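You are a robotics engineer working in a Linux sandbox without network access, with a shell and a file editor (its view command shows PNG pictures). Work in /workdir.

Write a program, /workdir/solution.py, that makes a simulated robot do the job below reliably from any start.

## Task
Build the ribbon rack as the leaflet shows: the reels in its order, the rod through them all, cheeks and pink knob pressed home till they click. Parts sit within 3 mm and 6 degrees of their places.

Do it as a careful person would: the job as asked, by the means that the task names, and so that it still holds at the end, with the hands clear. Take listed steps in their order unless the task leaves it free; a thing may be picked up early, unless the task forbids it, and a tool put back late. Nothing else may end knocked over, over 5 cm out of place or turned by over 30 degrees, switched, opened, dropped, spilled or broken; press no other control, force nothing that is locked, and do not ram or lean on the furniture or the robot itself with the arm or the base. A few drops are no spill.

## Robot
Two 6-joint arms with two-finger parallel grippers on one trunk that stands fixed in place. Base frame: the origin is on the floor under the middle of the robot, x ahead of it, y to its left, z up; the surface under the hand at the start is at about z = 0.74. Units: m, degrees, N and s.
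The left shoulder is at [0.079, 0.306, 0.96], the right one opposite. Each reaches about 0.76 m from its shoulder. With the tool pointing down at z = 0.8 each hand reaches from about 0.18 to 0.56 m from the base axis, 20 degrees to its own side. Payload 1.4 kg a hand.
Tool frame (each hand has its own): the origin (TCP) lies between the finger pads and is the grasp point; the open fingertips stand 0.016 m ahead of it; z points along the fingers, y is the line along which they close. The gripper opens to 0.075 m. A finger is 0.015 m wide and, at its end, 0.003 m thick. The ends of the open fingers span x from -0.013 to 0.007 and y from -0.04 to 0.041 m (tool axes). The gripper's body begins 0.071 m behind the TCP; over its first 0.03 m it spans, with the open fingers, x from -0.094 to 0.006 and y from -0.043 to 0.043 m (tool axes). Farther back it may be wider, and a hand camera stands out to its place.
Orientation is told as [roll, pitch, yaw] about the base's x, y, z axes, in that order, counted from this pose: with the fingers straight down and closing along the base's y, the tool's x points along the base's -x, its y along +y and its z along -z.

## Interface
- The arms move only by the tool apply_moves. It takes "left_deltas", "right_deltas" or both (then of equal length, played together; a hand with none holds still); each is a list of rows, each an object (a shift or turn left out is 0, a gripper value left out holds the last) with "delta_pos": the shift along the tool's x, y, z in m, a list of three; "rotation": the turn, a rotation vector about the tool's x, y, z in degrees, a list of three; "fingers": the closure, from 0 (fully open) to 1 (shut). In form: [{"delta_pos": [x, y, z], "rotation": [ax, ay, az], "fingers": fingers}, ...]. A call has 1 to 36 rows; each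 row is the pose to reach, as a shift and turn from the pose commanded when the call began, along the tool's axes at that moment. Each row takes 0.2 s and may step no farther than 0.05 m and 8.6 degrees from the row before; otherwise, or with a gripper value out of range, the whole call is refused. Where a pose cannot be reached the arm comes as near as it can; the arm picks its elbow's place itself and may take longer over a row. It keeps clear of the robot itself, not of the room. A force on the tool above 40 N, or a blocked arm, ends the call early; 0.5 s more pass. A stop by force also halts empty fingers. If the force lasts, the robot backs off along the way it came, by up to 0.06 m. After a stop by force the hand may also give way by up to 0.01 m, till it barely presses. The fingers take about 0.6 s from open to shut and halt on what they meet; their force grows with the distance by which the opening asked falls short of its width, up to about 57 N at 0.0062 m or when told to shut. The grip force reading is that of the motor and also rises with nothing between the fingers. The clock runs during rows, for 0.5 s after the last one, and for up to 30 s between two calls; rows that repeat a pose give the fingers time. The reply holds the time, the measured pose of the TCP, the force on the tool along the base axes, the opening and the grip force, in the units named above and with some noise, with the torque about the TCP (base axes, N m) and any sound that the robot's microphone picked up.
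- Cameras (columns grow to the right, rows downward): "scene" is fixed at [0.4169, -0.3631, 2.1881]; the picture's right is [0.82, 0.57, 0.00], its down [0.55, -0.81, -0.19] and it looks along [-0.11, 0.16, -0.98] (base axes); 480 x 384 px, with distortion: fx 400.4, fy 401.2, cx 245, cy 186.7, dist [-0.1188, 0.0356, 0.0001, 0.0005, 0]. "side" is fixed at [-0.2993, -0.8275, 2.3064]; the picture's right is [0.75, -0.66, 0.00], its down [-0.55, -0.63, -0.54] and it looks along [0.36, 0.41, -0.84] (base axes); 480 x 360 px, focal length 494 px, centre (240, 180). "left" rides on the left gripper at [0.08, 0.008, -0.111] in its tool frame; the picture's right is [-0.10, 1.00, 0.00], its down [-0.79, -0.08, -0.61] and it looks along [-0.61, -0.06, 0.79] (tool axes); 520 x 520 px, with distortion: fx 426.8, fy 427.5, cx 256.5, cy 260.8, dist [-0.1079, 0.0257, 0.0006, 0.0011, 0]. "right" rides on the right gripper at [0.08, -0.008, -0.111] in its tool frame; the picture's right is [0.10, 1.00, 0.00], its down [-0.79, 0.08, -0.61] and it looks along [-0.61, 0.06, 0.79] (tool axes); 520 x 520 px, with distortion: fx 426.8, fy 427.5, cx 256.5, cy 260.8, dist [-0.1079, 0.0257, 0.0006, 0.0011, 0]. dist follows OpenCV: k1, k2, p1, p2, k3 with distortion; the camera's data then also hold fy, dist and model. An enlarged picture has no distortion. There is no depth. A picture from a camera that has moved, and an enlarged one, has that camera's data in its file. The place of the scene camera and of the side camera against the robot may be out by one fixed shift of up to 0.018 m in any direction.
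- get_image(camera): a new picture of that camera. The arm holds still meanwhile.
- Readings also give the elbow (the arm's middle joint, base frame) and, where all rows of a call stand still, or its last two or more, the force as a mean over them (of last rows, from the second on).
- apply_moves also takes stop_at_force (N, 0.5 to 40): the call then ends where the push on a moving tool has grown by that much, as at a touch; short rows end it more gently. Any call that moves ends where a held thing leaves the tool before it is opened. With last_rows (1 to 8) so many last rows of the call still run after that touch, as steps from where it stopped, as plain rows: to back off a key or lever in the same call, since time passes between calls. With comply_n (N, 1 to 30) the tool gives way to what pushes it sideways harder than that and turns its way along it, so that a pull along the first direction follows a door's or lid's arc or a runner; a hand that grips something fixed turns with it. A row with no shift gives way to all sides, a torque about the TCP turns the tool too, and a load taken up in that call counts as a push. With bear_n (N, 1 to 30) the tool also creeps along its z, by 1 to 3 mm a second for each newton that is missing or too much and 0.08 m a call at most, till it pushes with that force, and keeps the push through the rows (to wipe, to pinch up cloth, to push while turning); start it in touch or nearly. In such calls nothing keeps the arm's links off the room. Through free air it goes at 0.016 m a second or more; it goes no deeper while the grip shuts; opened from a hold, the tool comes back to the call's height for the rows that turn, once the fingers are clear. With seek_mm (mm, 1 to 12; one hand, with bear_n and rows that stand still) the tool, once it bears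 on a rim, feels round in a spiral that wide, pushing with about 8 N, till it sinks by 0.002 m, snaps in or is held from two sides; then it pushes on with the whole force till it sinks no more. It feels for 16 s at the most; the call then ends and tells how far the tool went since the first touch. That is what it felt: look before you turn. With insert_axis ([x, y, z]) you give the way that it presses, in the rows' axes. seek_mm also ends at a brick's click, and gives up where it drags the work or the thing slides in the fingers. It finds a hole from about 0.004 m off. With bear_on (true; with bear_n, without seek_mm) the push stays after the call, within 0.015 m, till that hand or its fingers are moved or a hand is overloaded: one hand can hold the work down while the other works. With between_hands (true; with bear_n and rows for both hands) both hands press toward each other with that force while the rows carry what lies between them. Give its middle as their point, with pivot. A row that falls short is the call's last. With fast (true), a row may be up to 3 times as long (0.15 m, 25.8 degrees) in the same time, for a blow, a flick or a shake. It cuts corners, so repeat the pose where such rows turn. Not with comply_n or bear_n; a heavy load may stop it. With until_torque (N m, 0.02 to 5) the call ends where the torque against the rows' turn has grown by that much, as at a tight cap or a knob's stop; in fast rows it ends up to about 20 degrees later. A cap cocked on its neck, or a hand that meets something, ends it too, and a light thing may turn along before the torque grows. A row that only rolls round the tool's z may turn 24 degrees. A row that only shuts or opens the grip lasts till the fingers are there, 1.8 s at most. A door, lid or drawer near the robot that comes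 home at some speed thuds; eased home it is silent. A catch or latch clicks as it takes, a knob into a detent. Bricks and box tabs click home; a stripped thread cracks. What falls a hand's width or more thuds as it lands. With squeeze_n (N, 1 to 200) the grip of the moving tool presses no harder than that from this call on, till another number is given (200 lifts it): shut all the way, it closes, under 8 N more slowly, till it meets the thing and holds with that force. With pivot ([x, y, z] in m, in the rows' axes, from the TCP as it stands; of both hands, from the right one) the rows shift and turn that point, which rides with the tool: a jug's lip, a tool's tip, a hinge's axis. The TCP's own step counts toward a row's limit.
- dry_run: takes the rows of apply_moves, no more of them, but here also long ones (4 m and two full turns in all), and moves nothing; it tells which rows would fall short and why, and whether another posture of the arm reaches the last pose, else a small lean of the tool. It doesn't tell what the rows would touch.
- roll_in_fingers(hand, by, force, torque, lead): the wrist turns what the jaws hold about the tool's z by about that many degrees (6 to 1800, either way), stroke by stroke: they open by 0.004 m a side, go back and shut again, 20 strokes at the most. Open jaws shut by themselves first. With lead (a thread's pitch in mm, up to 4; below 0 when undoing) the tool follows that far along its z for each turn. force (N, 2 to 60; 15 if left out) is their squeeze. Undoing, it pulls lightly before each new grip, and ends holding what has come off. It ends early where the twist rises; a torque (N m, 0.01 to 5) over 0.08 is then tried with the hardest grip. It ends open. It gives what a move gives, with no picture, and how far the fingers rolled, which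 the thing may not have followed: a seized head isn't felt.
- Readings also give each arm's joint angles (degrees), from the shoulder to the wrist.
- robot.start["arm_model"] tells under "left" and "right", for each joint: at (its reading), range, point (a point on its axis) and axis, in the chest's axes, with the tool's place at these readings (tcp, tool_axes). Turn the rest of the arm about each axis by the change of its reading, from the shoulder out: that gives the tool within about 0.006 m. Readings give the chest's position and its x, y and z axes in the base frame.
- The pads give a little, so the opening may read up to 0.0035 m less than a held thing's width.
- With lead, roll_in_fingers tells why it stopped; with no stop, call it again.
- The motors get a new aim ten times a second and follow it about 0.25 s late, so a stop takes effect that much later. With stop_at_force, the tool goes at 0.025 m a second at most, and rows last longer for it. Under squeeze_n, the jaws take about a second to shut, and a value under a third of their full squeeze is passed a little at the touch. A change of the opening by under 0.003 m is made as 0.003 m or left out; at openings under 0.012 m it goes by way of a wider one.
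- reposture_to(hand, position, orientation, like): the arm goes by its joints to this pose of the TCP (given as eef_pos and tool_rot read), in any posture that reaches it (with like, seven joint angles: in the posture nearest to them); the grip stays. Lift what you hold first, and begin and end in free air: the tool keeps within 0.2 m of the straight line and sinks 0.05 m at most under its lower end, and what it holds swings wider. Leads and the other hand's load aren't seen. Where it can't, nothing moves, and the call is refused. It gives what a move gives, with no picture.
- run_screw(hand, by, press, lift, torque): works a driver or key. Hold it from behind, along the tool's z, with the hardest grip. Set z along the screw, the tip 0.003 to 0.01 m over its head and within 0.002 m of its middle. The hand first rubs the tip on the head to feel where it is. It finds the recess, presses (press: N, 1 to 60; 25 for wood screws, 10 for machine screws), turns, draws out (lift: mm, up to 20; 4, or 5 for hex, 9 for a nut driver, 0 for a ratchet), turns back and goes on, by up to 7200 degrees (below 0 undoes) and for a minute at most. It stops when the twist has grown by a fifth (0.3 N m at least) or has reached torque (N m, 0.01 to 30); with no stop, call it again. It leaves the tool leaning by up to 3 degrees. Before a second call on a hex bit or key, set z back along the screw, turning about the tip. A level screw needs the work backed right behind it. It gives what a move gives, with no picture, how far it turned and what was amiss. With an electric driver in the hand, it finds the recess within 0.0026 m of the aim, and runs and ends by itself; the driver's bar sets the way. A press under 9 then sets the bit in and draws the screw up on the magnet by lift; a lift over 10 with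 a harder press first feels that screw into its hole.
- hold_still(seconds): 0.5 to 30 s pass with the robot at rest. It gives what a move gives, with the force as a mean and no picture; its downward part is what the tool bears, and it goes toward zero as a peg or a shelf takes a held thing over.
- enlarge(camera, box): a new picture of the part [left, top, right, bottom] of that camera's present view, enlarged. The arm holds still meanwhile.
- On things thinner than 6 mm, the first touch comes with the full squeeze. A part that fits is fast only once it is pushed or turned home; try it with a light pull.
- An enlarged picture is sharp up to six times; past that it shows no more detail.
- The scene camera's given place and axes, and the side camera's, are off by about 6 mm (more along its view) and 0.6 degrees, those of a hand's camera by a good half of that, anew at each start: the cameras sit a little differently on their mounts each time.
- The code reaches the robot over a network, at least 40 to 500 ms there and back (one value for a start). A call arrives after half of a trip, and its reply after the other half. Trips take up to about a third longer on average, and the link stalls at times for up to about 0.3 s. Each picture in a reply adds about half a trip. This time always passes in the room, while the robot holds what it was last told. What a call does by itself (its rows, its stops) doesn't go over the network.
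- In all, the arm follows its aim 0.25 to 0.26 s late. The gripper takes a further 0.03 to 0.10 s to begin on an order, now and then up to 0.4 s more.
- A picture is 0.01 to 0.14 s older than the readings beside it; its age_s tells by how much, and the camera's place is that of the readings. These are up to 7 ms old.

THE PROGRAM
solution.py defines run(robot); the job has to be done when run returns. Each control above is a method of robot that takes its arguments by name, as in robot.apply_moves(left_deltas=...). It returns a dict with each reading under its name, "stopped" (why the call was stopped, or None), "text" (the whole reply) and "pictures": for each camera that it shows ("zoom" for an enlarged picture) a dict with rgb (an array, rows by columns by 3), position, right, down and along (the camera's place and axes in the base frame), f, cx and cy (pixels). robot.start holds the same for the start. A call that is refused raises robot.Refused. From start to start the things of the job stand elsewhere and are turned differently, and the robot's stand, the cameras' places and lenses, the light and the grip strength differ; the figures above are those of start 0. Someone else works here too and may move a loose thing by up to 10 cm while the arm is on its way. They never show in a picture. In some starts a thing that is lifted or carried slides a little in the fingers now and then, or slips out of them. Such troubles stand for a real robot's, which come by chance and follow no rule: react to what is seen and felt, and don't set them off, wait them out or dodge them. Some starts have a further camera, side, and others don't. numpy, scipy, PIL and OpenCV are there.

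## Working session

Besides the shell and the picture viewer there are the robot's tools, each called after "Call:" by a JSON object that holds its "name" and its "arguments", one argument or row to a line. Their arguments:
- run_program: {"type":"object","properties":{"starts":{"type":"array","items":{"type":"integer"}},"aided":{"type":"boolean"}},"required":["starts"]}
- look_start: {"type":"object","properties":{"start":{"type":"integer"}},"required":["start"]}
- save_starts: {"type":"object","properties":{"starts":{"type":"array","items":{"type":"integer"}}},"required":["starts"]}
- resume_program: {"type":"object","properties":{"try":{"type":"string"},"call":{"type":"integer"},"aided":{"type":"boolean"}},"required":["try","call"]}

Start 0 reads:
time_s: 0.0
left_eef_pos: [0.3031, 0.3878, 0.9584]
left_tool_rot: [-0.5, 1.5, 0.6]
left_contact_force: [-0.4, 0.5, -0.3]
left_ft_torque: [0.0, 0.02, 0.0]
left_finger_gap: 0.0749
left_finger_force: 0.1
left_joint angles: [-17.1, 7.8, 0.0, 101.4, 72.4, 90.0, -16.5]
left_elbow: [0.1139, 0.3161, 1.2218]
right_eef_pos: [0.3508, -0.3089, 0.9613]
right_tool_rot: [1.0, -0.9, 1.4]
right_contact_force: [-0.8, 0.4, -0.3]
right_ft_torque: [-0.01, 0.0, -0.01]
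right_finger_gap: 0.0749
right_finger_force: 0.0
right_joint angles: [-1.9, 13.0, 0.0, 94.1, 72.0, 88.9, -3.3]
right_elbow: [0.1397, -0.303, 1.217]
chest position: [-0.0, 0.0, 0.9599]
chest axes: [[1.0, 0.0, 0.0], [0.0, 1.0, 0.0], [0.0, 0.0, 1.0]]
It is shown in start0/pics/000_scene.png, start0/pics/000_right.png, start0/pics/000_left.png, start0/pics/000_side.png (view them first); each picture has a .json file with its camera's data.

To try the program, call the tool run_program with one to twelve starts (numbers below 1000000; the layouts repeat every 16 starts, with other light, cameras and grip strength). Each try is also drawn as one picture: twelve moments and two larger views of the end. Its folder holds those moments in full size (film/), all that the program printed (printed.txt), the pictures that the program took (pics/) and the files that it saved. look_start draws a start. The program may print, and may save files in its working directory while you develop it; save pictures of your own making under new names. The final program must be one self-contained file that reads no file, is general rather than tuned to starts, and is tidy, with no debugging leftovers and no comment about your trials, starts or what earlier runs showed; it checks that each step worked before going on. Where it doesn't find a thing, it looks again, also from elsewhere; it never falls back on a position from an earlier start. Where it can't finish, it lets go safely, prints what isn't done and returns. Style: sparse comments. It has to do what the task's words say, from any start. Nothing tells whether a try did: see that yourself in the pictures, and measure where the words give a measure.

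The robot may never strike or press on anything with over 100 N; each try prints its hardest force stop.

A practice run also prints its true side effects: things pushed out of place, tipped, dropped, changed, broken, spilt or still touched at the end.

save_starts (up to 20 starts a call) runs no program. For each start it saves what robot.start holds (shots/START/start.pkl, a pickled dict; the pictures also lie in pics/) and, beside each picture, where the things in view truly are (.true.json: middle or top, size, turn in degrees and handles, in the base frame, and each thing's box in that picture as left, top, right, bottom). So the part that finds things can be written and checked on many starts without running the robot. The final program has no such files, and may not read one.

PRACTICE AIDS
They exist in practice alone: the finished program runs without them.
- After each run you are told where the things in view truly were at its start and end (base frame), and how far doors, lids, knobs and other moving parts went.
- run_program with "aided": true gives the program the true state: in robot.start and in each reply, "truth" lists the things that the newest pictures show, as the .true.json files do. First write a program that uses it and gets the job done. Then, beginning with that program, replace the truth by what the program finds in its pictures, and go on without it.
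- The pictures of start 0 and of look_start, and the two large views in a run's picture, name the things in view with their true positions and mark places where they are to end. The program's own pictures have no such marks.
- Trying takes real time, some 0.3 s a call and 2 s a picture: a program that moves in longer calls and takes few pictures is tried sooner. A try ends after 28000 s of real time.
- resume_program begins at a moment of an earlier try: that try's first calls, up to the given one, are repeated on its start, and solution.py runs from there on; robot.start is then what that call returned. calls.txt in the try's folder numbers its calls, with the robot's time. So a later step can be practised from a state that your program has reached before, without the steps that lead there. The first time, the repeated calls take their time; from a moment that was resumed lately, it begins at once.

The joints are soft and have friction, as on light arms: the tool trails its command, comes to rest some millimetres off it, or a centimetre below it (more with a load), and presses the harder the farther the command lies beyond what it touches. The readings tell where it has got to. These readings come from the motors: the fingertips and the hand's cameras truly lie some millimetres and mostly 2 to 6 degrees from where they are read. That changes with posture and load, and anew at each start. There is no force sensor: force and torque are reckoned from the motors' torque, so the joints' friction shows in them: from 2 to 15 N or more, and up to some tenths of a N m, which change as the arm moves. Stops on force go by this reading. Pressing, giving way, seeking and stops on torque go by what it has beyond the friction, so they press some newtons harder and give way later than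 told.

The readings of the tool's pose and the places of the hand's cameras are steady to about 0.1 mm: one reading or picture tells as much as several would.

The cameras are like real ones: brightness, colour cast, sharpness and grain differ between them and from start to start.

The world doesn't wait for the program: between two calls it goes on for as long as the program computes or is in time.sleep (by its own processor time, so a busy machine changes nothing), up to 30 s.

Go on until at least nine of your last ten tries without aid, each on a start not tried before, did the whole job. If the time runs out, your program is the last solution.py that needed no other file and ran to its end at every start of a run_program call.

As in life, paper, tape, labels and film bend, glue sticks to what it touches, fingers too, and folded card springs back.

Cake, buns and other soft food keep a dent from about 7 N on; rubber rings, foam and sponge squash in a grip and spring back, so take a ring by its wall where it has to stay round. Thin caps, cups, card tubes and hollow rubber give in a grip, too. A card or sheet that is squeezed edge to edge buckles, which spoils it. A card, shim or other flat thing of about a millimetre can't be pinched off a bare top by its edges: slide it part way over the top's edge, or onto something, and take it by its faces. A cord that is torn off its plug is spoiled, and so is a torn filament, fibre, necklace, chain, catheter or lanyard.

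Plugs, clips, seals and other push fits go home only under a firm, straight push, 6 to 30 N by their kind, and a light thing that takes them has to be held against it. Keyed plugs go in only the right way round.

```bash
cd /workdir && ls -laR . | head -50 && cat start0/pics/*.json && nproc && free -g && python3 -c "import cv2, scipy, numpy; print(cv2.__version__, scipy.__version__, numpy.__version__)"; python3 --version
```

```text
.:
total 16
drwxr-xr-x  4 agent agent 4096 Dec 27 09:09 .
drwxr-xr-x 22 root  root  4096 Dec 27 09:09 ..
drwxr-xr-x  2 agent agent 4096 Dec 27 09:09 pics
drwxr-xr-x  3 agent agent 4096 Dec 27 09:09 start0

./pics:
total 8
drwxr-xr-x 2 agent agent 4096 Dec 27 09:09 .
drwxr-xr-x 4 agent agent 4096 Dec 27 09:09 ..

./start0:
total 12
drwxr-xr-x 3 agent agent 4096 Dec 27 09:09 .
drwxr-xr-x 4 agent agent 4096 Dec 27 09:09 ..
drwxr-xr-x 2 agent agent 4096 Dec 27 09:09 pics

./start0/pics:
total 1260
drwxr-xr-x 2 agent agent   4096 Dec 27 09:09 .
drwxr-xr-x 3 agent agent   4096 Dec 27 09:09 ..
-rw-r--r-- 1 agent agent    276 Jan  1  1970 000_left.json
-rw-r--r-- 1 agent agent 346238 Jan  1  1970 000_left.png
-rw-r--r-- 1 agent agent    274 Jan  1  1970 000_right.json
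-rw-r--r-- 1 agent agent 366121 Jan  1  1970 000_right.png
-rw-r--r-- 1 agent agent    276 Jan  1  1970 000_scene.json
-rw-r--r-- 1 agent agent 275391 Jan  1  1970 000_scene.png
-rw-r--r-- 1 agent agent    199 Jan  1  1970 000_side.json
-rw-r--r-- 1 agent agent 267974 Jan  1  1970 000_side.png
{"position": [0.225, 0.3963, 1.072], "right": [0.0857, 0.9963, -0.0105], "down": [0.8043, -0.0629, 0.5909], "along": [0.5881, -0.0591, -0.8067], "f": 426.8, "cx": 256.5, "cy": 260.8, "fy": 427.5, "dist": [-0.1079, 0.0257, 0.0006, 0.0011, 0], "model": "radial", "age_s": 0.024}{"position": [0.27, -0.3212, 1.071], "right": [-0.1229, 0.9923, 0.0172], "down": [0.7752, 0.0853, 0.6259], "along": [0.6196, 0.0903, -0.7797], "f": 426.8, "cx": 256.5, "cy": 260.8, "fy": 427.5, "dist": [-0.1079, 0.0257, 0.0006, 0.0011, 0], "model": "radial", "age_s": 0.043}{"position": [0.4169, -0.3631, 2.1881], "right": [0.8249, 0.5652, 0.0], "down": [0.5548, -0.8098, -0.1909], "along": [-0.1079, 0.1575, -0.9816], "f": 400.4, "cx": 245.0, "cy": 186.7, "fy": 401.2, "dist": [-0.1188, 0.0356, 0.0001, 0.0005, 0], "model": "radial", "age_s": 0.097}{"position": [-0.2993, -0.8275, 2.3064], "right": [0.7518, -0.6594, 0.0], "down": [-0.5538, -0.6314, -0.5428], "along": [0.3579, 0.4081, -0.8398], "f": 494.5, "cx": 240.0, "cy": 180.0, "age_s": 0.05}2
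               total        used        free      shared  buff/cache   available
Mem:               3           0           3           0           0           3
Swap:              0           0           0
4.12.0 1.16.1 2.3.5
Python 3.13.15
```

View /workdir/start0/pics/000_scene.png

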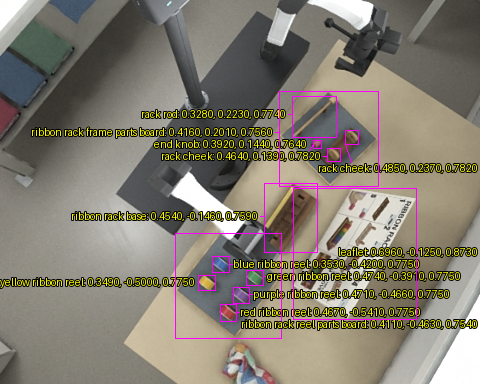

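View /workdir/start0/pics/000_right.png

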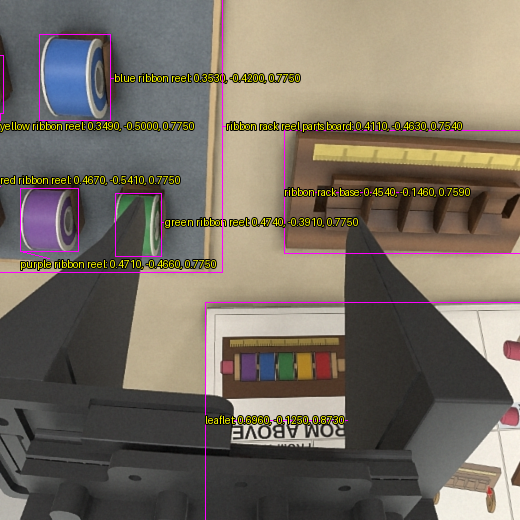

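View /workdir/start0/pics/000_left.png

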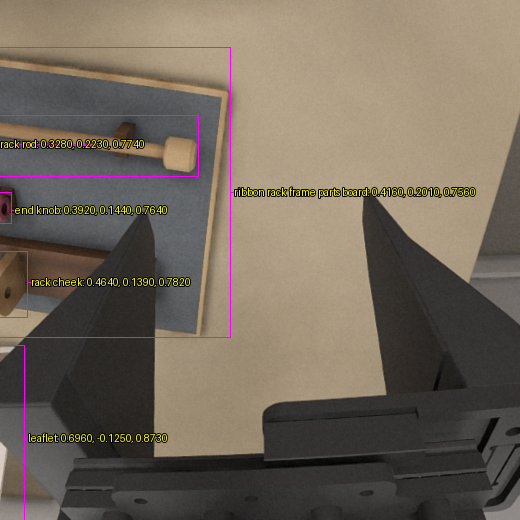

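View /workdir/start0/pics/000_side.png

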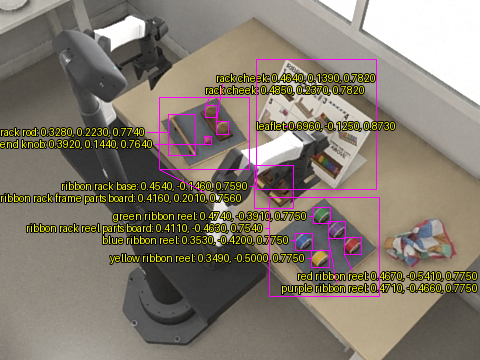

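Call:
{"name": "save_starts", "arguments": {
  "starts": [0,1,2,3,4,5,6,7,8,9,10,11,12,13,14,15]
}}

```text
shots/0: start.pkl, pics/000_scene.true.json, pics/000_right.true.json, pics/000_left.true.json, pics/000_side.true.json
shots/1: start.pkl, pics/000_scene.true.json, pics/000_right.true.json, pics/000_left.true.json, pics/000_side.true.json
shots/2: start.pkl, pics/000_scene.true.json, pics/000_right.true.json, pics/000_left.true.json, pics/000_side.true.json
shots/3: start.pkl, pics/000_scene.true.json, pics/000_right.true.json, pics/000_left.true.json, pics/000_side.true.json
shots/4: start.pkl, pics/000_scene.true.json, pics/000_right.true.json, pics/000_left.true.json, pics/000_side.true.json
shots/5: start.pkl, pics/000_scene.true.json, pics/000_right.true.json, pics/000_left.true.json, pics/000_side.true.json
shots/6: start.pkl, pics/000_scene.true.json, pics/000_right.true.json, pics/000_left.true.json, pics/000_side.true.json
shots/7: start.pkl, pics/000_scene.true.json, pics/000_right.true.json, pics/000_left.true.json, pics/000_side.true.json
shots/8: start.pkl, pics/000_scene.true.json, pics/000_right.true.json, pics/000_left.true.json, pics/000_side.true.json
shots/9: start.pkl, pics/000_scene.true.json, pics/000_right.true.json, pics/000_left.true.json, pics/000_side.true.json
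shots/10: start.pkl, pics/000_scene.true.json, pics/000_right.true.json, pics/000_left.true.json, pics/000_side.true.json
shots/11: start.pkl, pics/000_scene.true.json, pics/000_right.true.json, pics/000_left.true.json, pics/000_side.true.json
shots/12: start.pkl, pics/000_scene.true.json, pics/000_right.true.json, pics/000_left.true.json, pics/000_side.true.json
shots/13: start.pkl, pics/000_scene.true.json, pics/000_right.true.json, pics/000_left.true.json, pics/000_side.true.json
shots/14: start.pkl, pics/000_scene.true.json, pics/000_right.true.json, pics/000_left.true.json, pics/000_side.true.json
shots/15: start.pkl, pics/000_scene.true.json, pics/000_right.true.json, pics/000_left.true.json, pics/000_side.true.json
```

```bash
cd /workdir && ls -R shots/0; cat shots/0/pics/000_scene.true.json; echo; cat shots/0/pics/000_right.true.json; echo; python3 -c "
import pickle
d=pickle.load(open('shots/0/start.pkl','rb'))
for k,v in d.items():
    if k=='pictures':
        for c,p in v.items():
            print(c,{kk:(vv.shape if kk=='rgb' else vv) for kk,vv in p.items()})
    else: print(k,':',v)
"
```

```text
shots/0:
pics
start.pkl

shots/0/pics:
000_left.json
000_left.png
000_left.true.json
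000_right.json
000_right.png
000_right.true.json
000_scene.json
000_scene.png
000_scene.true.json
000_side.json
000_side.png
000_side.true.json
{"time_s": 0.0, "things": [{"name": "ribbon rack base", "centre": [0.454, -0.146, 0.759], "size": [0.23, 0.11, 0.039], "yaw": -90.0, "tilt": 0, "foot_top_z": [0.74, 0.779], "box": [264, 183, 317, 252]}, {"name": "red ribbon reel", "centre": [0.467, -0.541, 0.775], "size": [0.052, 0.052, 0.03], "yaw": -3.0, "tilt": 90, "foot_top_z": [0.749, 0.801], "box": [220, 304, 236, 321]}, {"name": "yellow ribbon reel", "centre": [0.349, -0.5, 0.775], "size": [0.052, 0.052, 0.03], "yaw": -3.0, "tilt": 90, "foot_top_z": [0.749, 0.801], "box": [198, 275, 215, 290]}, {"name": "green ribbon reel", "centre": [0.474, -0.391, 0.775], "size": [0.052, 0.052, 0.03], "yaw": -2.0, "tilt": 90, "foot_top_z": [0.749, 0.801], "box": [246, 270, 263, 285]}, {"name": "blue ribbon reel", "centre": [0.353, -0.42, 0.775], "size": [0.052, 0.052, 0.03], "yaw": -2.0, "tilt": 90, "foot_top_z": [0.749, 0.801], "box": [212, 256, 229, 272]}, {"name": "purple ribbon reel", "centre": [0.471, -0.466, 0.775], "size": [0.052, 0.052, 0.03], "yaw": -3.0, "tilt": 90, "foot_top_z": [0.749, 0.801], "box": [233, 287, 249, 303]}, {"name": "rack rod", "centre": [0.328, 0.223, 0.774], "size": [0.024, 0.024, 0.227], "yaw": -12.0, "tilt": 90, "foot_top_z": [0.759, 0.788], "box": [292, 96, 336, 137]}, {"name": "rack cheek", "centre": [0.485, 0.237, 0.782], "size": [0.01, 0.048, 0.064], "yaw": -102.0, "tilt": 0, "foot_top_z": [0.75, 0.814], "box": [345, 130, 358, 144]}, {"name": "rack cheek", "centre": [0.464, 0.139, 0.782], "size": [0.01, 0.048, 0.064], "yaw": -102.0, "tilt": 0, "foot_top_z": [0.75, 0.814], "box": [327, 148, 340, 161]}, {"name": "end knob", "centre": [0.392, 0.144, 0.764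], "size": [0.024, 0.024, 0.024], "yaw": -12.0, "tilt": 90, "foot_top_z": [0.749, 0.778], "box": [313, 140, 321, 148]}, {"name": "ribbon rack reel parts board", "centre": [0.411, -0.463, 0.754], "size": [0.27, 0.27, 0.028], "yaw": -93.0, "tilt": 0, "foot_top_z": [0.74, 0.768], "box": [175, 233, 281, 338]}, {"name": "ribbon rack frame parts board", "centre": [0.416, 0.201, 0.756], "size": [0.27, 0.27, 0.032], "yaw": -102.0, "tilt": 0, "foot_top_z": [0.74, 0.772], "box": [279, 91, 378, 186]}, {"name": "leaflet", "centre": [0.696, -0.125, 0.873], "size": [0.42, 0.193, 0.265], "yaw": -88.0, "tilt": 0, "foot_top_z": [0.74, 1.005], "box": [293, 188, 416, 319]}]}
{"time_s": 0.0, "things": [{"name": "ribbon rack base", "centre": [0.454, -0.146, 0.759], "size": [0.23, 0.11, 0.039], "yaw": -90.0, "tilt": 0, "foot_top_z": [0.74, 0.779], "box": [284, 130, 532, 253]}, {"name": "red ribbon reel", "centre": [0.467, -0.541, 0.775], "size": [0.052, 0.052, 0.03], "yaw": -3.0, "tilt": 90, "foot_top_z": [0.749, 0.801], "box": [-18, 185, -4, 246]}, {"name": "yellow ribbon reel", "centre": [0.349, -0.5, 0.775], "size": [0.052, 0.052, 0.03], "yaw": -3.0, "tilt": 90, "foot_top_z": [0.749, 0.801], "box": [-15, 55, 3, 113]}, {"name": "green ribbon reel", "centre": [0.474, -0.391, 0.775], "size": [0.052, 0.052, 0.03], "yaw": -2.0, "tilt": 90, "foot_top_z": [0.749, 0.801], "box": [115, 193, 161, 256]}, {"name": "blue ribbon reel", "centre": [0.353, -0.42, 0.775], "size": [0.052, 0.052, 0.03], "yaw": -2.0, "tilt": 90, "foot_top_z": [0.749, 0.801], "box": [39, 34, 110, 120]}, {"name": "purple ribbon reel", "centre": [0.471, -0.466, 0.775], "size": [0.052, 0.052, 0.03], "yaw": -3.0, "tilt": 90, "foot_top_z": [0.749, 0.801], "box": [20, 188, 78, 251]}, {"name": "rack rod", "centre": [0.328, 0.223, 0.774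], "size": [0.024, 0.024, 0.227], "yaw": -12.0, "tilt": 90, "foot_top_z": [0.759, 0.788]}, {"name": "rack cheek", "centre": [0.485, 0.237, 0.782], "size": [0.01, 0.048, 0.064], "yaw": -102.0, "tilt": 0, "foot_top_z": [0.75, 0.814]}, {"name": "rack cheek", "centre": [0.464, 0.139, 0.782], "size": [0.01, 0.048, 0.064], "yaw": -102.0, "tilt": 0, "foot_top_z": [0.75, 0.814]}, {"name": "end knob", "centre": [0.392, 0.144, 0.764], "size": [0.024, 0.024, 0.024], "yaw": -12.0, "tilt": 90, "foot_top_z": [0.749, 0.778]}, {"name": "ribbon rack reel parts board", "centre": [0.411, -0.463, 0.754], "size": [0.27, 0.27, 0.028], "yaw": -93.0, "tilt": 0, "foot_top_z": [0.74, 0.768], "box": [-18, -14, 222, 272]}, {"name": "ribbon rack frame parts board", "centre": [0.416, 0.201, 0.756], "size": [0.27, 0.27, 0.032], "yaw": -102.0, "tilt": 0, "foot_top_z": [0.74, 0.772]}, {"name": "leaflet", "centre": [0.696, -0.125, 0.873], "size": [0.42, 0.193, 0.265], "yaw": -88.0, "tilt": 0, "foot_top_z": [0.74, 1.005], "box": [205, 302, 532, 536]}]}
stopped : None
text : time_s: 0.0
left_eef_pos: [0.3031, 0.3878, 0.9584]
left_tool_rot: [-0.5, 1.5, 0.6]
left_contact_force: [-0.4, 0.5, -0.3]
left_ft_torque: [0.0, 0.02, 0.0]
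left_finger_gap: 0.0749
left_finger_force: 0.1
left_joint angles: [-17.1, 7.8, 0.0, 101.4, 72.4, 90.0, -16.5]
left_elbow: [0.1139, 0.3161, 1.2218]
right_eef_pos: [0.3508, -0.3089, 0.9613]
right_tool_rot: [1.0, -0.9, 1.4]
right_contact_force: [-0.8, 0.4, -0.3]
right_ft_torque: [-0.01, 0.0, -0.01]
right_finger_gap: 0.0749
right_finger_force: 0.0
right_joint angles: [-1.9, 13.0, 0.0, 94.1, 72.0, 88.9, -3.3]
right_elbow: [0.1397, -0.303, 1.217]
chest position: [-0.0, 0.0, 0.9599]
chest axes: [[1.0, 0.0, 0.0], [0.0, 1.0, 0.0], [0.0, 0.0, 1.0]]
time_s : 0.0
left_eef_pos : [0.3031, 0.3878, 0.9584]
left_tool_rot : [-0.5, 1.5, 0.6]
left_contact_force : [-0.4, 0.5, -0.3]
left_ft_torque : [0.0, 0.02, 0.0]
left_finger_gap : 0.0749
left_finger_force : 0.1
left_joint angles : [-17.1, 7.8, 0.0, 101.4, 72.4, 90.0, -16.5]
left_elbow : [0.1139, 0.3161, 1.2218]
right_eef_pos : [0.3508, -0.3089, 0.9613]
right_tool_rot : [1.0, -0.9, 1.4]
right_contact_force : [-0.8, 0.4, -0.3]
right_ft_torque : [-0.01, 0.0, -0.01]
right_finger_gap : 0.0749
right_finger_force : 0.0
right_joint angles : [-1.9, 13.0, 0.0, 94.1, 72.0, 88.9, -3.3]
right_elbow : [0.1397, -0.303, 1.217]
chest position : [-0.0, 0.0, 0.9599]
chest axes : [[1.0, 0.0, 0.0], [0.0, 1.0, 0.0], [0.0, 0.0, 1.0]]
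scene {'position': array([ 0.4169, -0.3631,  2.1881]), 'right': array([0.8249, 0.5652, 0.    ]), 'down': array([ 0.5548, -0.8098, -0.1909]), 'along': array([-0.1079,  0.1575, -0.9816]), 'f': 400.4, 'cx': 245.0, 'cy': 186.7, 'fy': 401.2, 'dist': array([-1.188e-01,  3.560e-02,  1.000e-04,  5.000e-04,  0.000e+00]), 'model': 'radial', 'age_s': 0.097, 'rgb': (384, 480, 3)}
right {'position': array([ 0.27  , -0.3212,  1.071 ]), 'right': array([-0.1229,  0.9923,  0.0172]), 'down': array([0.7752, 0.0853, 0.6259]), 'along': array([ 0.6196,  0.0903, -0.7797]), 'f': 426.8, 'cx': 256.5, 'cy': 260.8, 'fy': 427.5, 'dist': array([-0.1079,  0.0257,  0.0006,  0.0011,  0.    ]), 'model': 'radial', 'age_s': 0.043, 'rgb': (520, 520, 3)}
left {'position': array([0.225 , 0.3963, 1.072 ]), 'right': array([ 0.0857,  0.9963, -0.0105]), 'down': array([ 0.8043, -0.0629,  0.5909]), 'along': array([ 0.5881, -0.0591, -0.8067]), 'f': 426.8, 'cx': 256.5, 'cy': 260.8, 'fy': 427.5, 'dist': array([-0.1079,  0.0257,  0.0006,  0.0011,  0.    ]), 'model': 'radial', 'age_s': 0.024, 'rgb': (520, 520, 3)}
side {'position': array([-0.2993, -0.8275,  2.3064]), 'right': array([ 0.7518, -0.6594,  0.    ]), 'down': array([-0.5538, -0.6314, -0.5428]), 'along': array([ 0.3579,  0.4081, -0.8398]), 'f': 494.5, 'cx': 240.0, 'cy': 180.0, 'age_s': 0.05, 'rgb': (360, 480, 3)}
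arm_model : {'left': {'at': [-17.1, 7.84, 0.0, 101.36, 72.42, 89.97, -16.48], 'range': [[-148.0, 173.0], [-88.0, 118.0], [0.0, 0.0], [2.0, 175.0], [-88.0, 88.0], [2.0, 178.0], [-118.0, 118.0]], 'point': [[0.06, 0.3, -0.0409], [0.0791, 0.3059, 0.0], [0.0791, 0.3059, 0.0], [0.1135, 0.3164, 0.2615], [0.3535, 0.3903, 0.2377], [0.3893, 0.4013, 0.1626], [0.3506, 0.3894, 0.1284]], 'axis': [[0.0, 0.0, -1.0], [-0.2941, 0.9558, 0.0], [0.0, 0.0, 0.0], [-0.2941, 0.9558, 0.0], [-0.2941, 0.9558, 0.0], [0.9554, 0.294, -0.0281], [0.0267, 0.0089, 0.9996]], 'slides': [False, False, False, False, False, False, False], 'tcp': [0.3031, 0.3878, -0.0014], 'tool_axes': [[-0.9996, -0.0108, 0.0268], [-0.011, 0.9999, -0.0086], [-0.0267, -0.0089, -0.9996]]}, 'right': {'at': [-1.87, 13.05, 0.0, 94.1, 71.99, 88.91, -3.29], 'range': [[-148.0, 173.0], [-88.0, 118.0], [0.0, 0.0], [2.0, 175.0], [-88.0, 88.0], [2.0, 178.0], [-118.0, 118.0]], 'point': [[0.06, -0.3, -0.0409], [0.08, -0.3006, 0.0], [0.08, -0.3006, 0.0], [0.1396, -0.3026, 0.2572], [0.3912, -0.3108, 0.2423], [0.4318, -0.3121, 0.1689], [0.3929, -0.3102, 0.133]], 'axis': [[0.0, 0.0, 1.0], [0.0326, 0.9995, 0.0], [0.0, 0.0, 0.0], [0.0326, 0.9995, 0.0], [0.0326, 0.9995, 0.0], [-0.9994, 0.0326, -0.0152], [0.0158, 0.0185, -0.9997]], 'slides': [False, False, False, False, False, False, False], 'tcp': [0.351, -0.3089, 0.0013], 'tool_axes': [[-0.9996, -0.0247, -0.0162], [-0.025, 0.9995, 0.0181], [0.0158, 0.0185, -0.9997]]}}
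```

```bash
cd /workdir && cat > ov.py <<'E'
import json,pickle,numpy as np
from PIL import Image
for s in range(16):
    t=json.load(open(f'shots/{s}/pics/000_scene.true.json'))['things']
    d=pickle.load(open(f'shots/{s}/start.pkl','rb'))
    print('start',s,list(d['pictures']), d['left_eef_pos'],d['right_eef_pos'],d['chest position'], d['pictures']['scene']['position'])
    for x in t: print('   ',x['name'].ljust(32),x['centre'],x['size'],x['yaw'],x['tilt'],x['foot_top_z'])
E
python3 ov.py | head -120
python3 -c "
import pickle,numpy as np
from PIL import Image
ims=[pickle.load(open(f'shots/{s}/start.pkl','rb'))['pictures']['scene']['rgb'] for s in range(16)]
print([i.shape for i in ims])
W=Image.new('RGB',(480*4,384*4))
for k,i in enumerate(ims): W.paste(Image.fromarray(i),(480*(k%4),384*(k//4)))
W.save('pics/scenes.png')
"
```

```text
start 0 ['scene', 'right', 'left', 'side'] [0.3031, 0.3878, 0.9584] [0.3508, -0.3089, 0.9613] [-0.0, 0.0, 0.9599] [ 0.4169 -0.3631  2.1881]
    ribbon rack base                 [0.454, -0.146, 0.759] [0.23, 0.11, 0.039] -90.0 0 [0.74, 0.779]
    red ribbon reel                  [0.467, -0.541, 0.775] [0.052, 0.052, 0.03] -3.0 90 [0.749, 0.801]
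    yellow ribbon reel               [0.349, -0.5, 0.775] [0.052, 0.052, 0.03] -3.0 90 [0.749, 0.801]
    green ribbon reel                [0.474, -0.391, 0.775] [0.052, 0.052, 0.03] -2.0 90 [0.749, 0.801]
    blue ribbon reel                 [0.353, -0.42, 0.775] [0.052, 0.052, 0.03] -2.0 90 [0.749, 0.801]
    purple ribbon reel               [0.471, -0.466, 0.775] [0.052, 0.052, 0.03] -3.0 90 [0.749, 0.801]
    rack rod                         [0.328, 0.223, 0.774] [0.024, 0.024, 0.227] -12.0 90 [0.759, 0.788]
    rack cheek                       [0.485, 0.237, 0.782] [0.01, 0.048, 0.064] -102.0 0 [0.75, 0.814]
    rack cheek                       [0.464, 0.139, 0.782] [0.01, 0.048, 0.064] -102.0 0 [0.75, 0.814]
    end knob                         [0.392, 0.144, 0.764] [0.024, 0.024, 0.024] -12.0 90 [0.749, 0.778]
    ribbon rack reel parts board     [0.411, -0.463, 0.754] [0.27, 0.27, 0.028] -93.0 0 [0.74, 0.768]
    ribbon rack frame parts board    [0.416, 0.201, 0.756] [0.27, 0.27, 0.032] -102.0 0 [0.74, 0.772]
    leaflet                          [0.696, -0.125, 0.873] [0.42, 0.193, 0.265] -88.0 0 [0.74, 1.005]
start 1 ['scene', 'right', 'left', 'side'] [0.2303, 0.4925, 0.9595] [0.2695, -0.0603, 1.0092] [0.0, -0.0001, 0.96] [ 0.0441 -0.0609  2.1412]
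    ribbon rack base                 [0.439, 0.073, 0.759] [0.23, 0.11, 0.039] -110.0 0 [0.74, 0.779]
    red ribbon reel                  [0.49, -0.326, 0.775] [0.052, 0.052, 0.03] -1.0 90 [0.749, 0.801]
    yellow ribbon reel               [0.371, -0.289, 0.775] [0.052, 0.052, 0.03] -1.0 90 [0.749, 0.801]
    green ribbon reel                [0.493, -0.176, 0.775] [0.052, 0.052, 0.03] 0.0 90 [0.749, 0.801]
    blue ribbon reel                 [0.372, -0.209, 0.775] [0.052, 0.052, 0.03] -1.0 90 [0.749, 0.801]
    purple ribbon reel               [0.491, -0.251, 0.775] [0.052, 0.052, 0.03] -1.0 90 [0.749, 0.801]
    rack rod                         [0.319, 0.402, 0.774] [0.024, 0.024, 0.227] -10.0 90 [0.759, 0.788]
    rack cheek                       [0.476, 0.42, 0.782] [0.01, 0.048, 0.064] -100.0 0 [0.75, 0.814]
    rack cheek                       [0.458, 0.322, 0.782] [0.01, 0.048, 0.064] -100.0 0 [0.75, 0.814]
    end knob                         [0.386, 0.325, 0.764] [0.024, 0.024, 0.024] -10.0 90 [0.749, 0.778]
    ribbon rack frame parts board    [0.408, 0.382, 0.756] [0.27, 0.27, 0.032] -100.0 0 [0.74, 0.772]
    ribbon rack reel parts board     [0.431, -0.25, 0.754] [0.27, 0.27, 0.028] -91.0 0 [0.74, 0.768]
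start 2 ['scene', 'right', 'left', 'side'] [0.2501, 0.1028, 1.0235] [0.2729, -0.4426, 0.96] [-0.0, 0.0001, 0.9601] [0.4974 0.1466 1.8921]
    ribbon rack base                 [0.564, 0.04, 0.759] [0.23, 0.11, 0.039] -94.0 0 [0.74, 0.779]
    red ribbon reel                  [0.569, -0.336, 0.775] [0.052, 0.052, 0.03] 1.0 90 [0.749, 0.801]
    yellow ribbon reel               [0.449, -0.303, 0.775] [0.052, 0.052, 0.03] 1.0 90 [0.749, 0.801]
    green ribbon reel                [0.568, -0.186, 0.775] [0.052, 0.052, 0.03] 1.0 90 [0.749, 0.801]
    blue ribbon reel                 [0.448, -0.223, 0.775] [0.052, 0.052, 0.03] 1.0 90 [0.749, 0.801]
    purple ribbon reel               [0.568, -0.261, 0.775] [0.052, 0.052, 0.03] 1.0 90 [0.749, 0.801]
    rack rod                         [0.422, 0.354, 0.774] [0.024, 0.024, 0.227] 6.0 90 [0.759, 0.788]
    rack cheek                       [0.568, 0.416, 0.782] [0.01, 0.048, 0.064] -84.0 0 [0.75, 0.814]
    rack cheek                       [0.578, 0.317, 0.782] [0.01, 0.048, 0.064] -84.0 0 [0.75, 0.814]
    end knob                         [0.508, 0.299, 0.764] [0.024, 0.024, 0.024] 6.0 90 [0.749, 0.778]
    ribbon rack reel parts board     [0.508, -0.262, 0.754] [0.27, 0.27, 0.028] -89.0 0 [0.74, 0.768]
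start 3 ['scene', 'right', 'left', 'side'] [0.3472, 0.1796, 0.9633] [0.2677, -0.4523, 0.9606] [0.0, 0.0001, 0.9599] [ 0.5352 -0.1     1.8303]
    ribbon rack base                 [0.509, 0.02, 0.759] [0.23, 0.11, 0.039] -112.0 0 [0.74, 0.779]
    red ribbon reel                  [0.533, -0.371, 0.775] [0.052, 0.052, 0.03] -3.0 90 [0.749, 0.801]
    yellow ribbon reel               [0.415, -0.328, 0.775] [0.052, 0.052, 0.03] -3.0 90 [0.749, 0.801]
    green ribbon reel                [0.542, -0.221, 0.775] [0.052, 0.052, 0.03] -3.0 90 [0.749, 0.801]
    blue ribbon reel                 [0.42, -0.248, 0.775] [0.052, 0.052, 0.03] -3.0 90 [0.749, 0.801]
    purple ribbon reel               [0.537, -0.296, 0.775] [0.052, 0.052, 0.03] -3.0 90 [0.749, 0.801]
    rack rod                         [0.388, 0.337, 0.774] [0.024, 0.024, 0.227] 7.0 90 [0.759, 0.788]
    rack cheek                       [0.532, 0.402, 0.782] [0.01, 0.048, 0.064] -83.0 0 [0.75, 0.814]
    rack cheek                       [0.544, 0.302, 0.782] [0.01, 0.048, 0.064] -83.0 0 [0.75, 0.814]
    end knob                         [0.474, 0.284, 0.764] [0.024, 0.024, 0.024] 7.0 90 [0.749, 0.778]
    ribbon rack frame parts board    [0.479, 0.345, 0.756] [0.27, 0.27, 0.032] -83.0 0 [0.74, 0.772]
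    ribbon rack reel parts board     [0.477, -0.292, 0.754] [0.27, 0.27, 0.028] -93.0 0 [0.74, 0.768]
start 4 ['scene', 'right', 'left', 'side'] [0.2929, 0.1599, 1.0093] [0.3117, -0.1268, 0.9953] [-0.0001, 0.0001, 0.9601] [0.6463 0.0533 1.773 ]
    ribbon rack base                 [0.385, 0.003, 0.759] [0.23, 0.11, 0.039] -94.0 0 [0.74, 0.779]
    red ribbon reel                  [0.413, -0.391, 0.775] [0.052, 0.052, 0.03] 2.0 90 [0.749, 0.801]
    yellow ribbon reel               [0.292, -0.359, 0.775] [0.052, 0.052, 0.03] 2.0 90 [0.749, 0.801]
    green ribbon reel                [0.409, -0.241, 0.775] [0.052, 0.052, 0.03] 2.0 90 [0.749, 0.801]
    blue ribbon reel                 [0.29, -0.279, 0.775] [0.052, 0.052, 0.03] 2.0 90 [0.749, 0.801]
    purple ribbon reel               [0.411, -0.316, 0.775] [0.052, 0.052, 0.03] 2.0 90 [0.749, 0.801]
    rack rod                         [0.297, 0.331, 0.774] [0.024, 0.024, 0.227] 17.0 90 [0.759, 0.788]
    rack cheek                       [0.427, 0.42, 0.782] [0.01, 0.048, 0.064] -73.0 0 [0.75, 0.814]
    rack cheek                       [0.457, 0.324, 0.782] [0.01, 0.048, 0.064] -73.0 0 [0.75, 0.814]
    end knob                         [0.391, 0.293, 0.764] [0.024, 0.024, 0.024] 17.0 90 [0.749, 0.778]
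    ribbon rack reel parts board     [0.351, -0.317, 0.754] [0.27, 0.27, 0.028] -88.0 0 [0.74, 0.768]
    ribbon rack frame parts board    [0.385, 0.354, 0.756] [0.27, 0.27, 0.032] -73.0 0 [0.74, 0.772]
start 5 ['scene', 'right', 'left', 'side'] [0.2615, 0.0713, 1.0141] [0.3425, -0.1982, 0.9617] [-0.0, 0.0, 0.96] [ 0.4775 -0.1166  2.1745]
    ribbon rack base                 [0.47, -0.057, 0.759] [0.23, 0.11, 0.039] -91.0 0 [0.74, 0.779]
    red ribbon reel                  [0.451, -0.435, 0.775] [0.052, 0.052, 0.03] -8.0 90 [0.749, 0.801]
    yellow ribbon reel               [0.337, -0.383, 0.775] [0.052, 0.052, 0.03] -8.0 90 [0.749, 0.801]
    green ribbon reel                [0.472, -0.286, 0.775] [0.052, 0.052, 0.03] -7.0 90 [0.749, 0.801]
    blue ribbon reel                 [0.348, -0.304, 0.775] [0.052, 0.052, 0.03] -8.0 90 [0.749, 0.801]
    purple ribbon reel               [0.462, -0.36, 0.775] [0.052, 0.052, 0.03] -8.0 90 [0.749, 0.801]
    rack rod                         [0.342, 0.27, 0.774] [0.024, 0.024, 0.227] 11.0 90 [0.759, 0.788]
    rack cheek                       [0.482, 0.344, 0.782] [0.01, 0.048, 0.064] -79.0 0 [0.75, 0.814]
    rack cheek                       [0.501, 0.246, 0.782] [0.01, 0.048, 0.064] -79.0 0 [0.75, 0.814]
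    end knob                         [0.432, 0.223, 0.764] [0.024, 0.024, 0.024] 11.0 90 [0.749, 0.778]
    ribbon rack reel parts board     [0.402, -0.352, 0.754] [0.27, 0.27, 0.028] -98.0 0 [0.74, 0.768]
    ribbon rack frame parts board    [0.432, 0.284, 0.756] [0.27, 0.27, 0.032] -79.0 0 [0.74, 0.772]
    leaflet                          [0.748, -0.047, 0.873] [0.42, 0.193, 0.265] -85.0 0 [0.74, 1.005]
start 6 ['scene', 'right', 'left', 'side'] [0.3391, 0.2053, 0.9627] [0.3083, -0.1263, 0.9623] [0.0, -0.0001, 0.9599] [0.6728 0.1774 2.162 ]
    ribbon rack base                 [0.473, 0.003, 0.759] [0.23, 0.11, 0.039] -79.0 0 [0.74, 0.779]
    red ribbon reel                  [0.468, -0.371, 0.775] [0.052, 0.052, 0.03] -4.0 90 [0.749, 0.801]
    yellow ribbon reel               [0.351, -0.328, 0.775] [0.052, 0.052, 0.03] -4.0 90 [0.749, 0.801]
    green ribbon reel                [0.479, -0.222, 0.775] [0.052, 0.052, 0.03] -3.0 90 [0.749, 0.801]
    blue ribbon reel                 [0.357, -0.248, 0.775] [0.052, 0.052, 0.03] -4.0 90 [0.749, 0.801]
    purple ribbon reel               [0.473, -0.296, 0.775] [0.052, 0.052, 0.03] -4.0 90 [0.749, 0.801]
    rack rod                         [0.317, 0.354, 0.774] [0.024, 0.024, 0.227] -4.0 90 [0.759, 0.788]
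    rack cheek                       [0.47, 0.391, 0.782] [0.01, 0.048, 0.064] -94.0 0 [0.75, 0.814]
    rack cheek                       [0.464, 0.291, 0.782] [0.01, 0.048, 0.064] -94.0 0 [0.75, 0.814]
    end knob                         [0.391, 0.286, 0.764] [0.024, 0.024, 0.024] -4.0 90 [0.749, 0.778]
    ribbon rack frame parts board    [0.407, 0.345, 0.756] [0.27, 0.27, 0.032] -94.0 0 [0.74, 0.772]
    ribbon rack reel parts board     [0.414, -0.292, 0.754] [0.27, 0.27, 0.028] -94.0 0 [0.74, 0.768]
start 7 ['scene', 'right', 'left', 'side'] [0.2709, -0.001, 0.99] [0.3019, -0.2587, 0.9933] [0.0, -0.0002, 0.9598] [ 0.6645 -0.0513  1.8115]
    ribbon rack base                 [0.518, -0.138, 0.759] [0.23, 0.11, 0.039] -84.0 0 [0.74, 0.779]
    red ribbon reel                  [0.512, -0.533, 0.775] [0.052, 0.052, 0.03] 1.0 90 [0.749, 0.801]
    yellow ribbon reel               [0.392, -0.499, 0.775] [0.052, 0.052, 0.03] 1.0 90 [0.749, 0.801]
    green ribbon reel                [0.511, -0.383, 0.775] [0.052, 0.052, 0.03] 1.0 90 [0.749, 0.801]
    blue ribbon reel                 [0.391, -0.419, 0.775] [0.052, 0.052, 0.03] 1.0 90 [0.749, 0.801]
    purple ribbon reel               [0.511, -0.458, 0.775] [0.052, 0.052, 0.03] 1.0 90 [0.749, 0.801]
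    rack rod                         [0.364, 0.163, 0.774] [0.024, 0.024, 0.227] 5.0 90 [0.759, 0.788]
    rack cheek                       [0.51, 0.223, 0.782] [0.01, 0.048, 0.064] -85.0 0 [0.75, 0.814]
    rack cheek                       [0.519, 0.123, 0.782] [0.01, 0.048, 0.064] -85.0 0 [0.75, 0.814]
    end knob                         [0.449, 0.107, 0.764] [0.024, 0.024, 0.024] 5.0 90 [0.749, 0.778]
    ribbon rack frame parts board    [0.455, 0.168, 0.756] [0.27, 0.27, 0.032] -85.0 0 [0.74, 0.772]
    ribbon rack reel parts board     [0.451, -0.458, 0.754] [0.27, 0.27, 0.028] -89.0 0 [0.74, 0.768]
start 8 ['scene', 'right', 'left', 'side'] [0.3196, 0.0869, 0.9634] [0.2478, -0.485, 1.0014] [0.0002, -0.0, 0.9601] [ 0.6496 -0.0944  1.8071]
    ribbon rack base                 [0.484, -0.051, 0.759] [0.23, 0.11, 0.039] -92.0 0 [0.74, 0.779]
    red ribbon reel                  [0.517, -0.417, 0.775] [0.052, 0.052, 0.03] -7.0 90 [0.749, 0.801]
    yellow ribbon reel               [0.403, -0.367, 0.775] [0.052, 0.052, 0.03] -7.0 90 [0.749, 0.801]
    green ribbon reel                [0.536, -0.269, 0.775] [0.052, 0.052, 0.03] -6.0 90 [0.749, 0.801]
    blue ribbon reel                 [0.413, -0.288, 0.775] [0.052, 0.052, 0.03] -7.0 90 [0.749, 0.801]
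    purple ribbon reel               [0.527, -0.343, 0.775] [0.052, 0.052, 0.03] -7.0 90 [0.749, 0.801]
    rack rod                         [0.401, 0.249, 0.774] [0.024, 0.024, 0.227] 6.0 90 [0.759, 0.788]
    rack cheek                       [0.546, 0.31, 0.782] [0.01, 0.048, 0.064] -84.0 0 [0.75, 0.814]
    rack cheek                       [0.556, 0.211, 0.782] [0.01, 0.048, 0.064] -84.0 0 [0.75, 0.814]
    end knob                         [0.486, 0.194, 0.764] [0.024, 0.024, 0.024] 6.0 90 [0.749, 0.778]
    ribbon rack frame parts board    [0.491, 0.254, 0.756] [0.27, 0.27, 0.032] -84.0 0 [0.74, 0.772]
    ribbon rack reel parts board     [0.467, -0.335, 0.754] [0.27, 0.27, 0.028] -97.0 0 [0.74, 0.768]
start 9 ['scene', 'right', 'left', 'side'] [0.2744, 0.0074, 0.965] [0.3191, -0.2309, 0.9617] [-0.0, -0.0001, 0.96] [ 0.5498 -0.2865  1.7724]
    ribbon rack base                 [0.421, -0.127, 0.759] [0.23, 0.11, 0.039] -102.0 0 [0.74, 0.779]
[(384, 480, 3), (384, 480, 3), (384, 480, 3), (384, 480, 3), (384, 480, 3), (384, 480, 3), (384, 480, 3), (384, 480, 3), (384, 480, 3), (384, 480, 3), (384, 480, 3), (384, 480, 3), (384, 480, 3), (384, 480, 3), (384, 480, 3), (384, 480, 3)]Traceback (most recent call last):
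  File "/workdir/ov.py", line 7, in <module>
    for x in t: print('   ',x['name'].ljust(32),x['centre'],x['size'],x['yaw'],x['tilt'],x['foot_top_z'])
                                                            ~^^^^^^^^
KeyError: 'size'
Exception ignored on flushing sys.stdout:
BrokenPipeError: [Errno 32] Broken pipe
```

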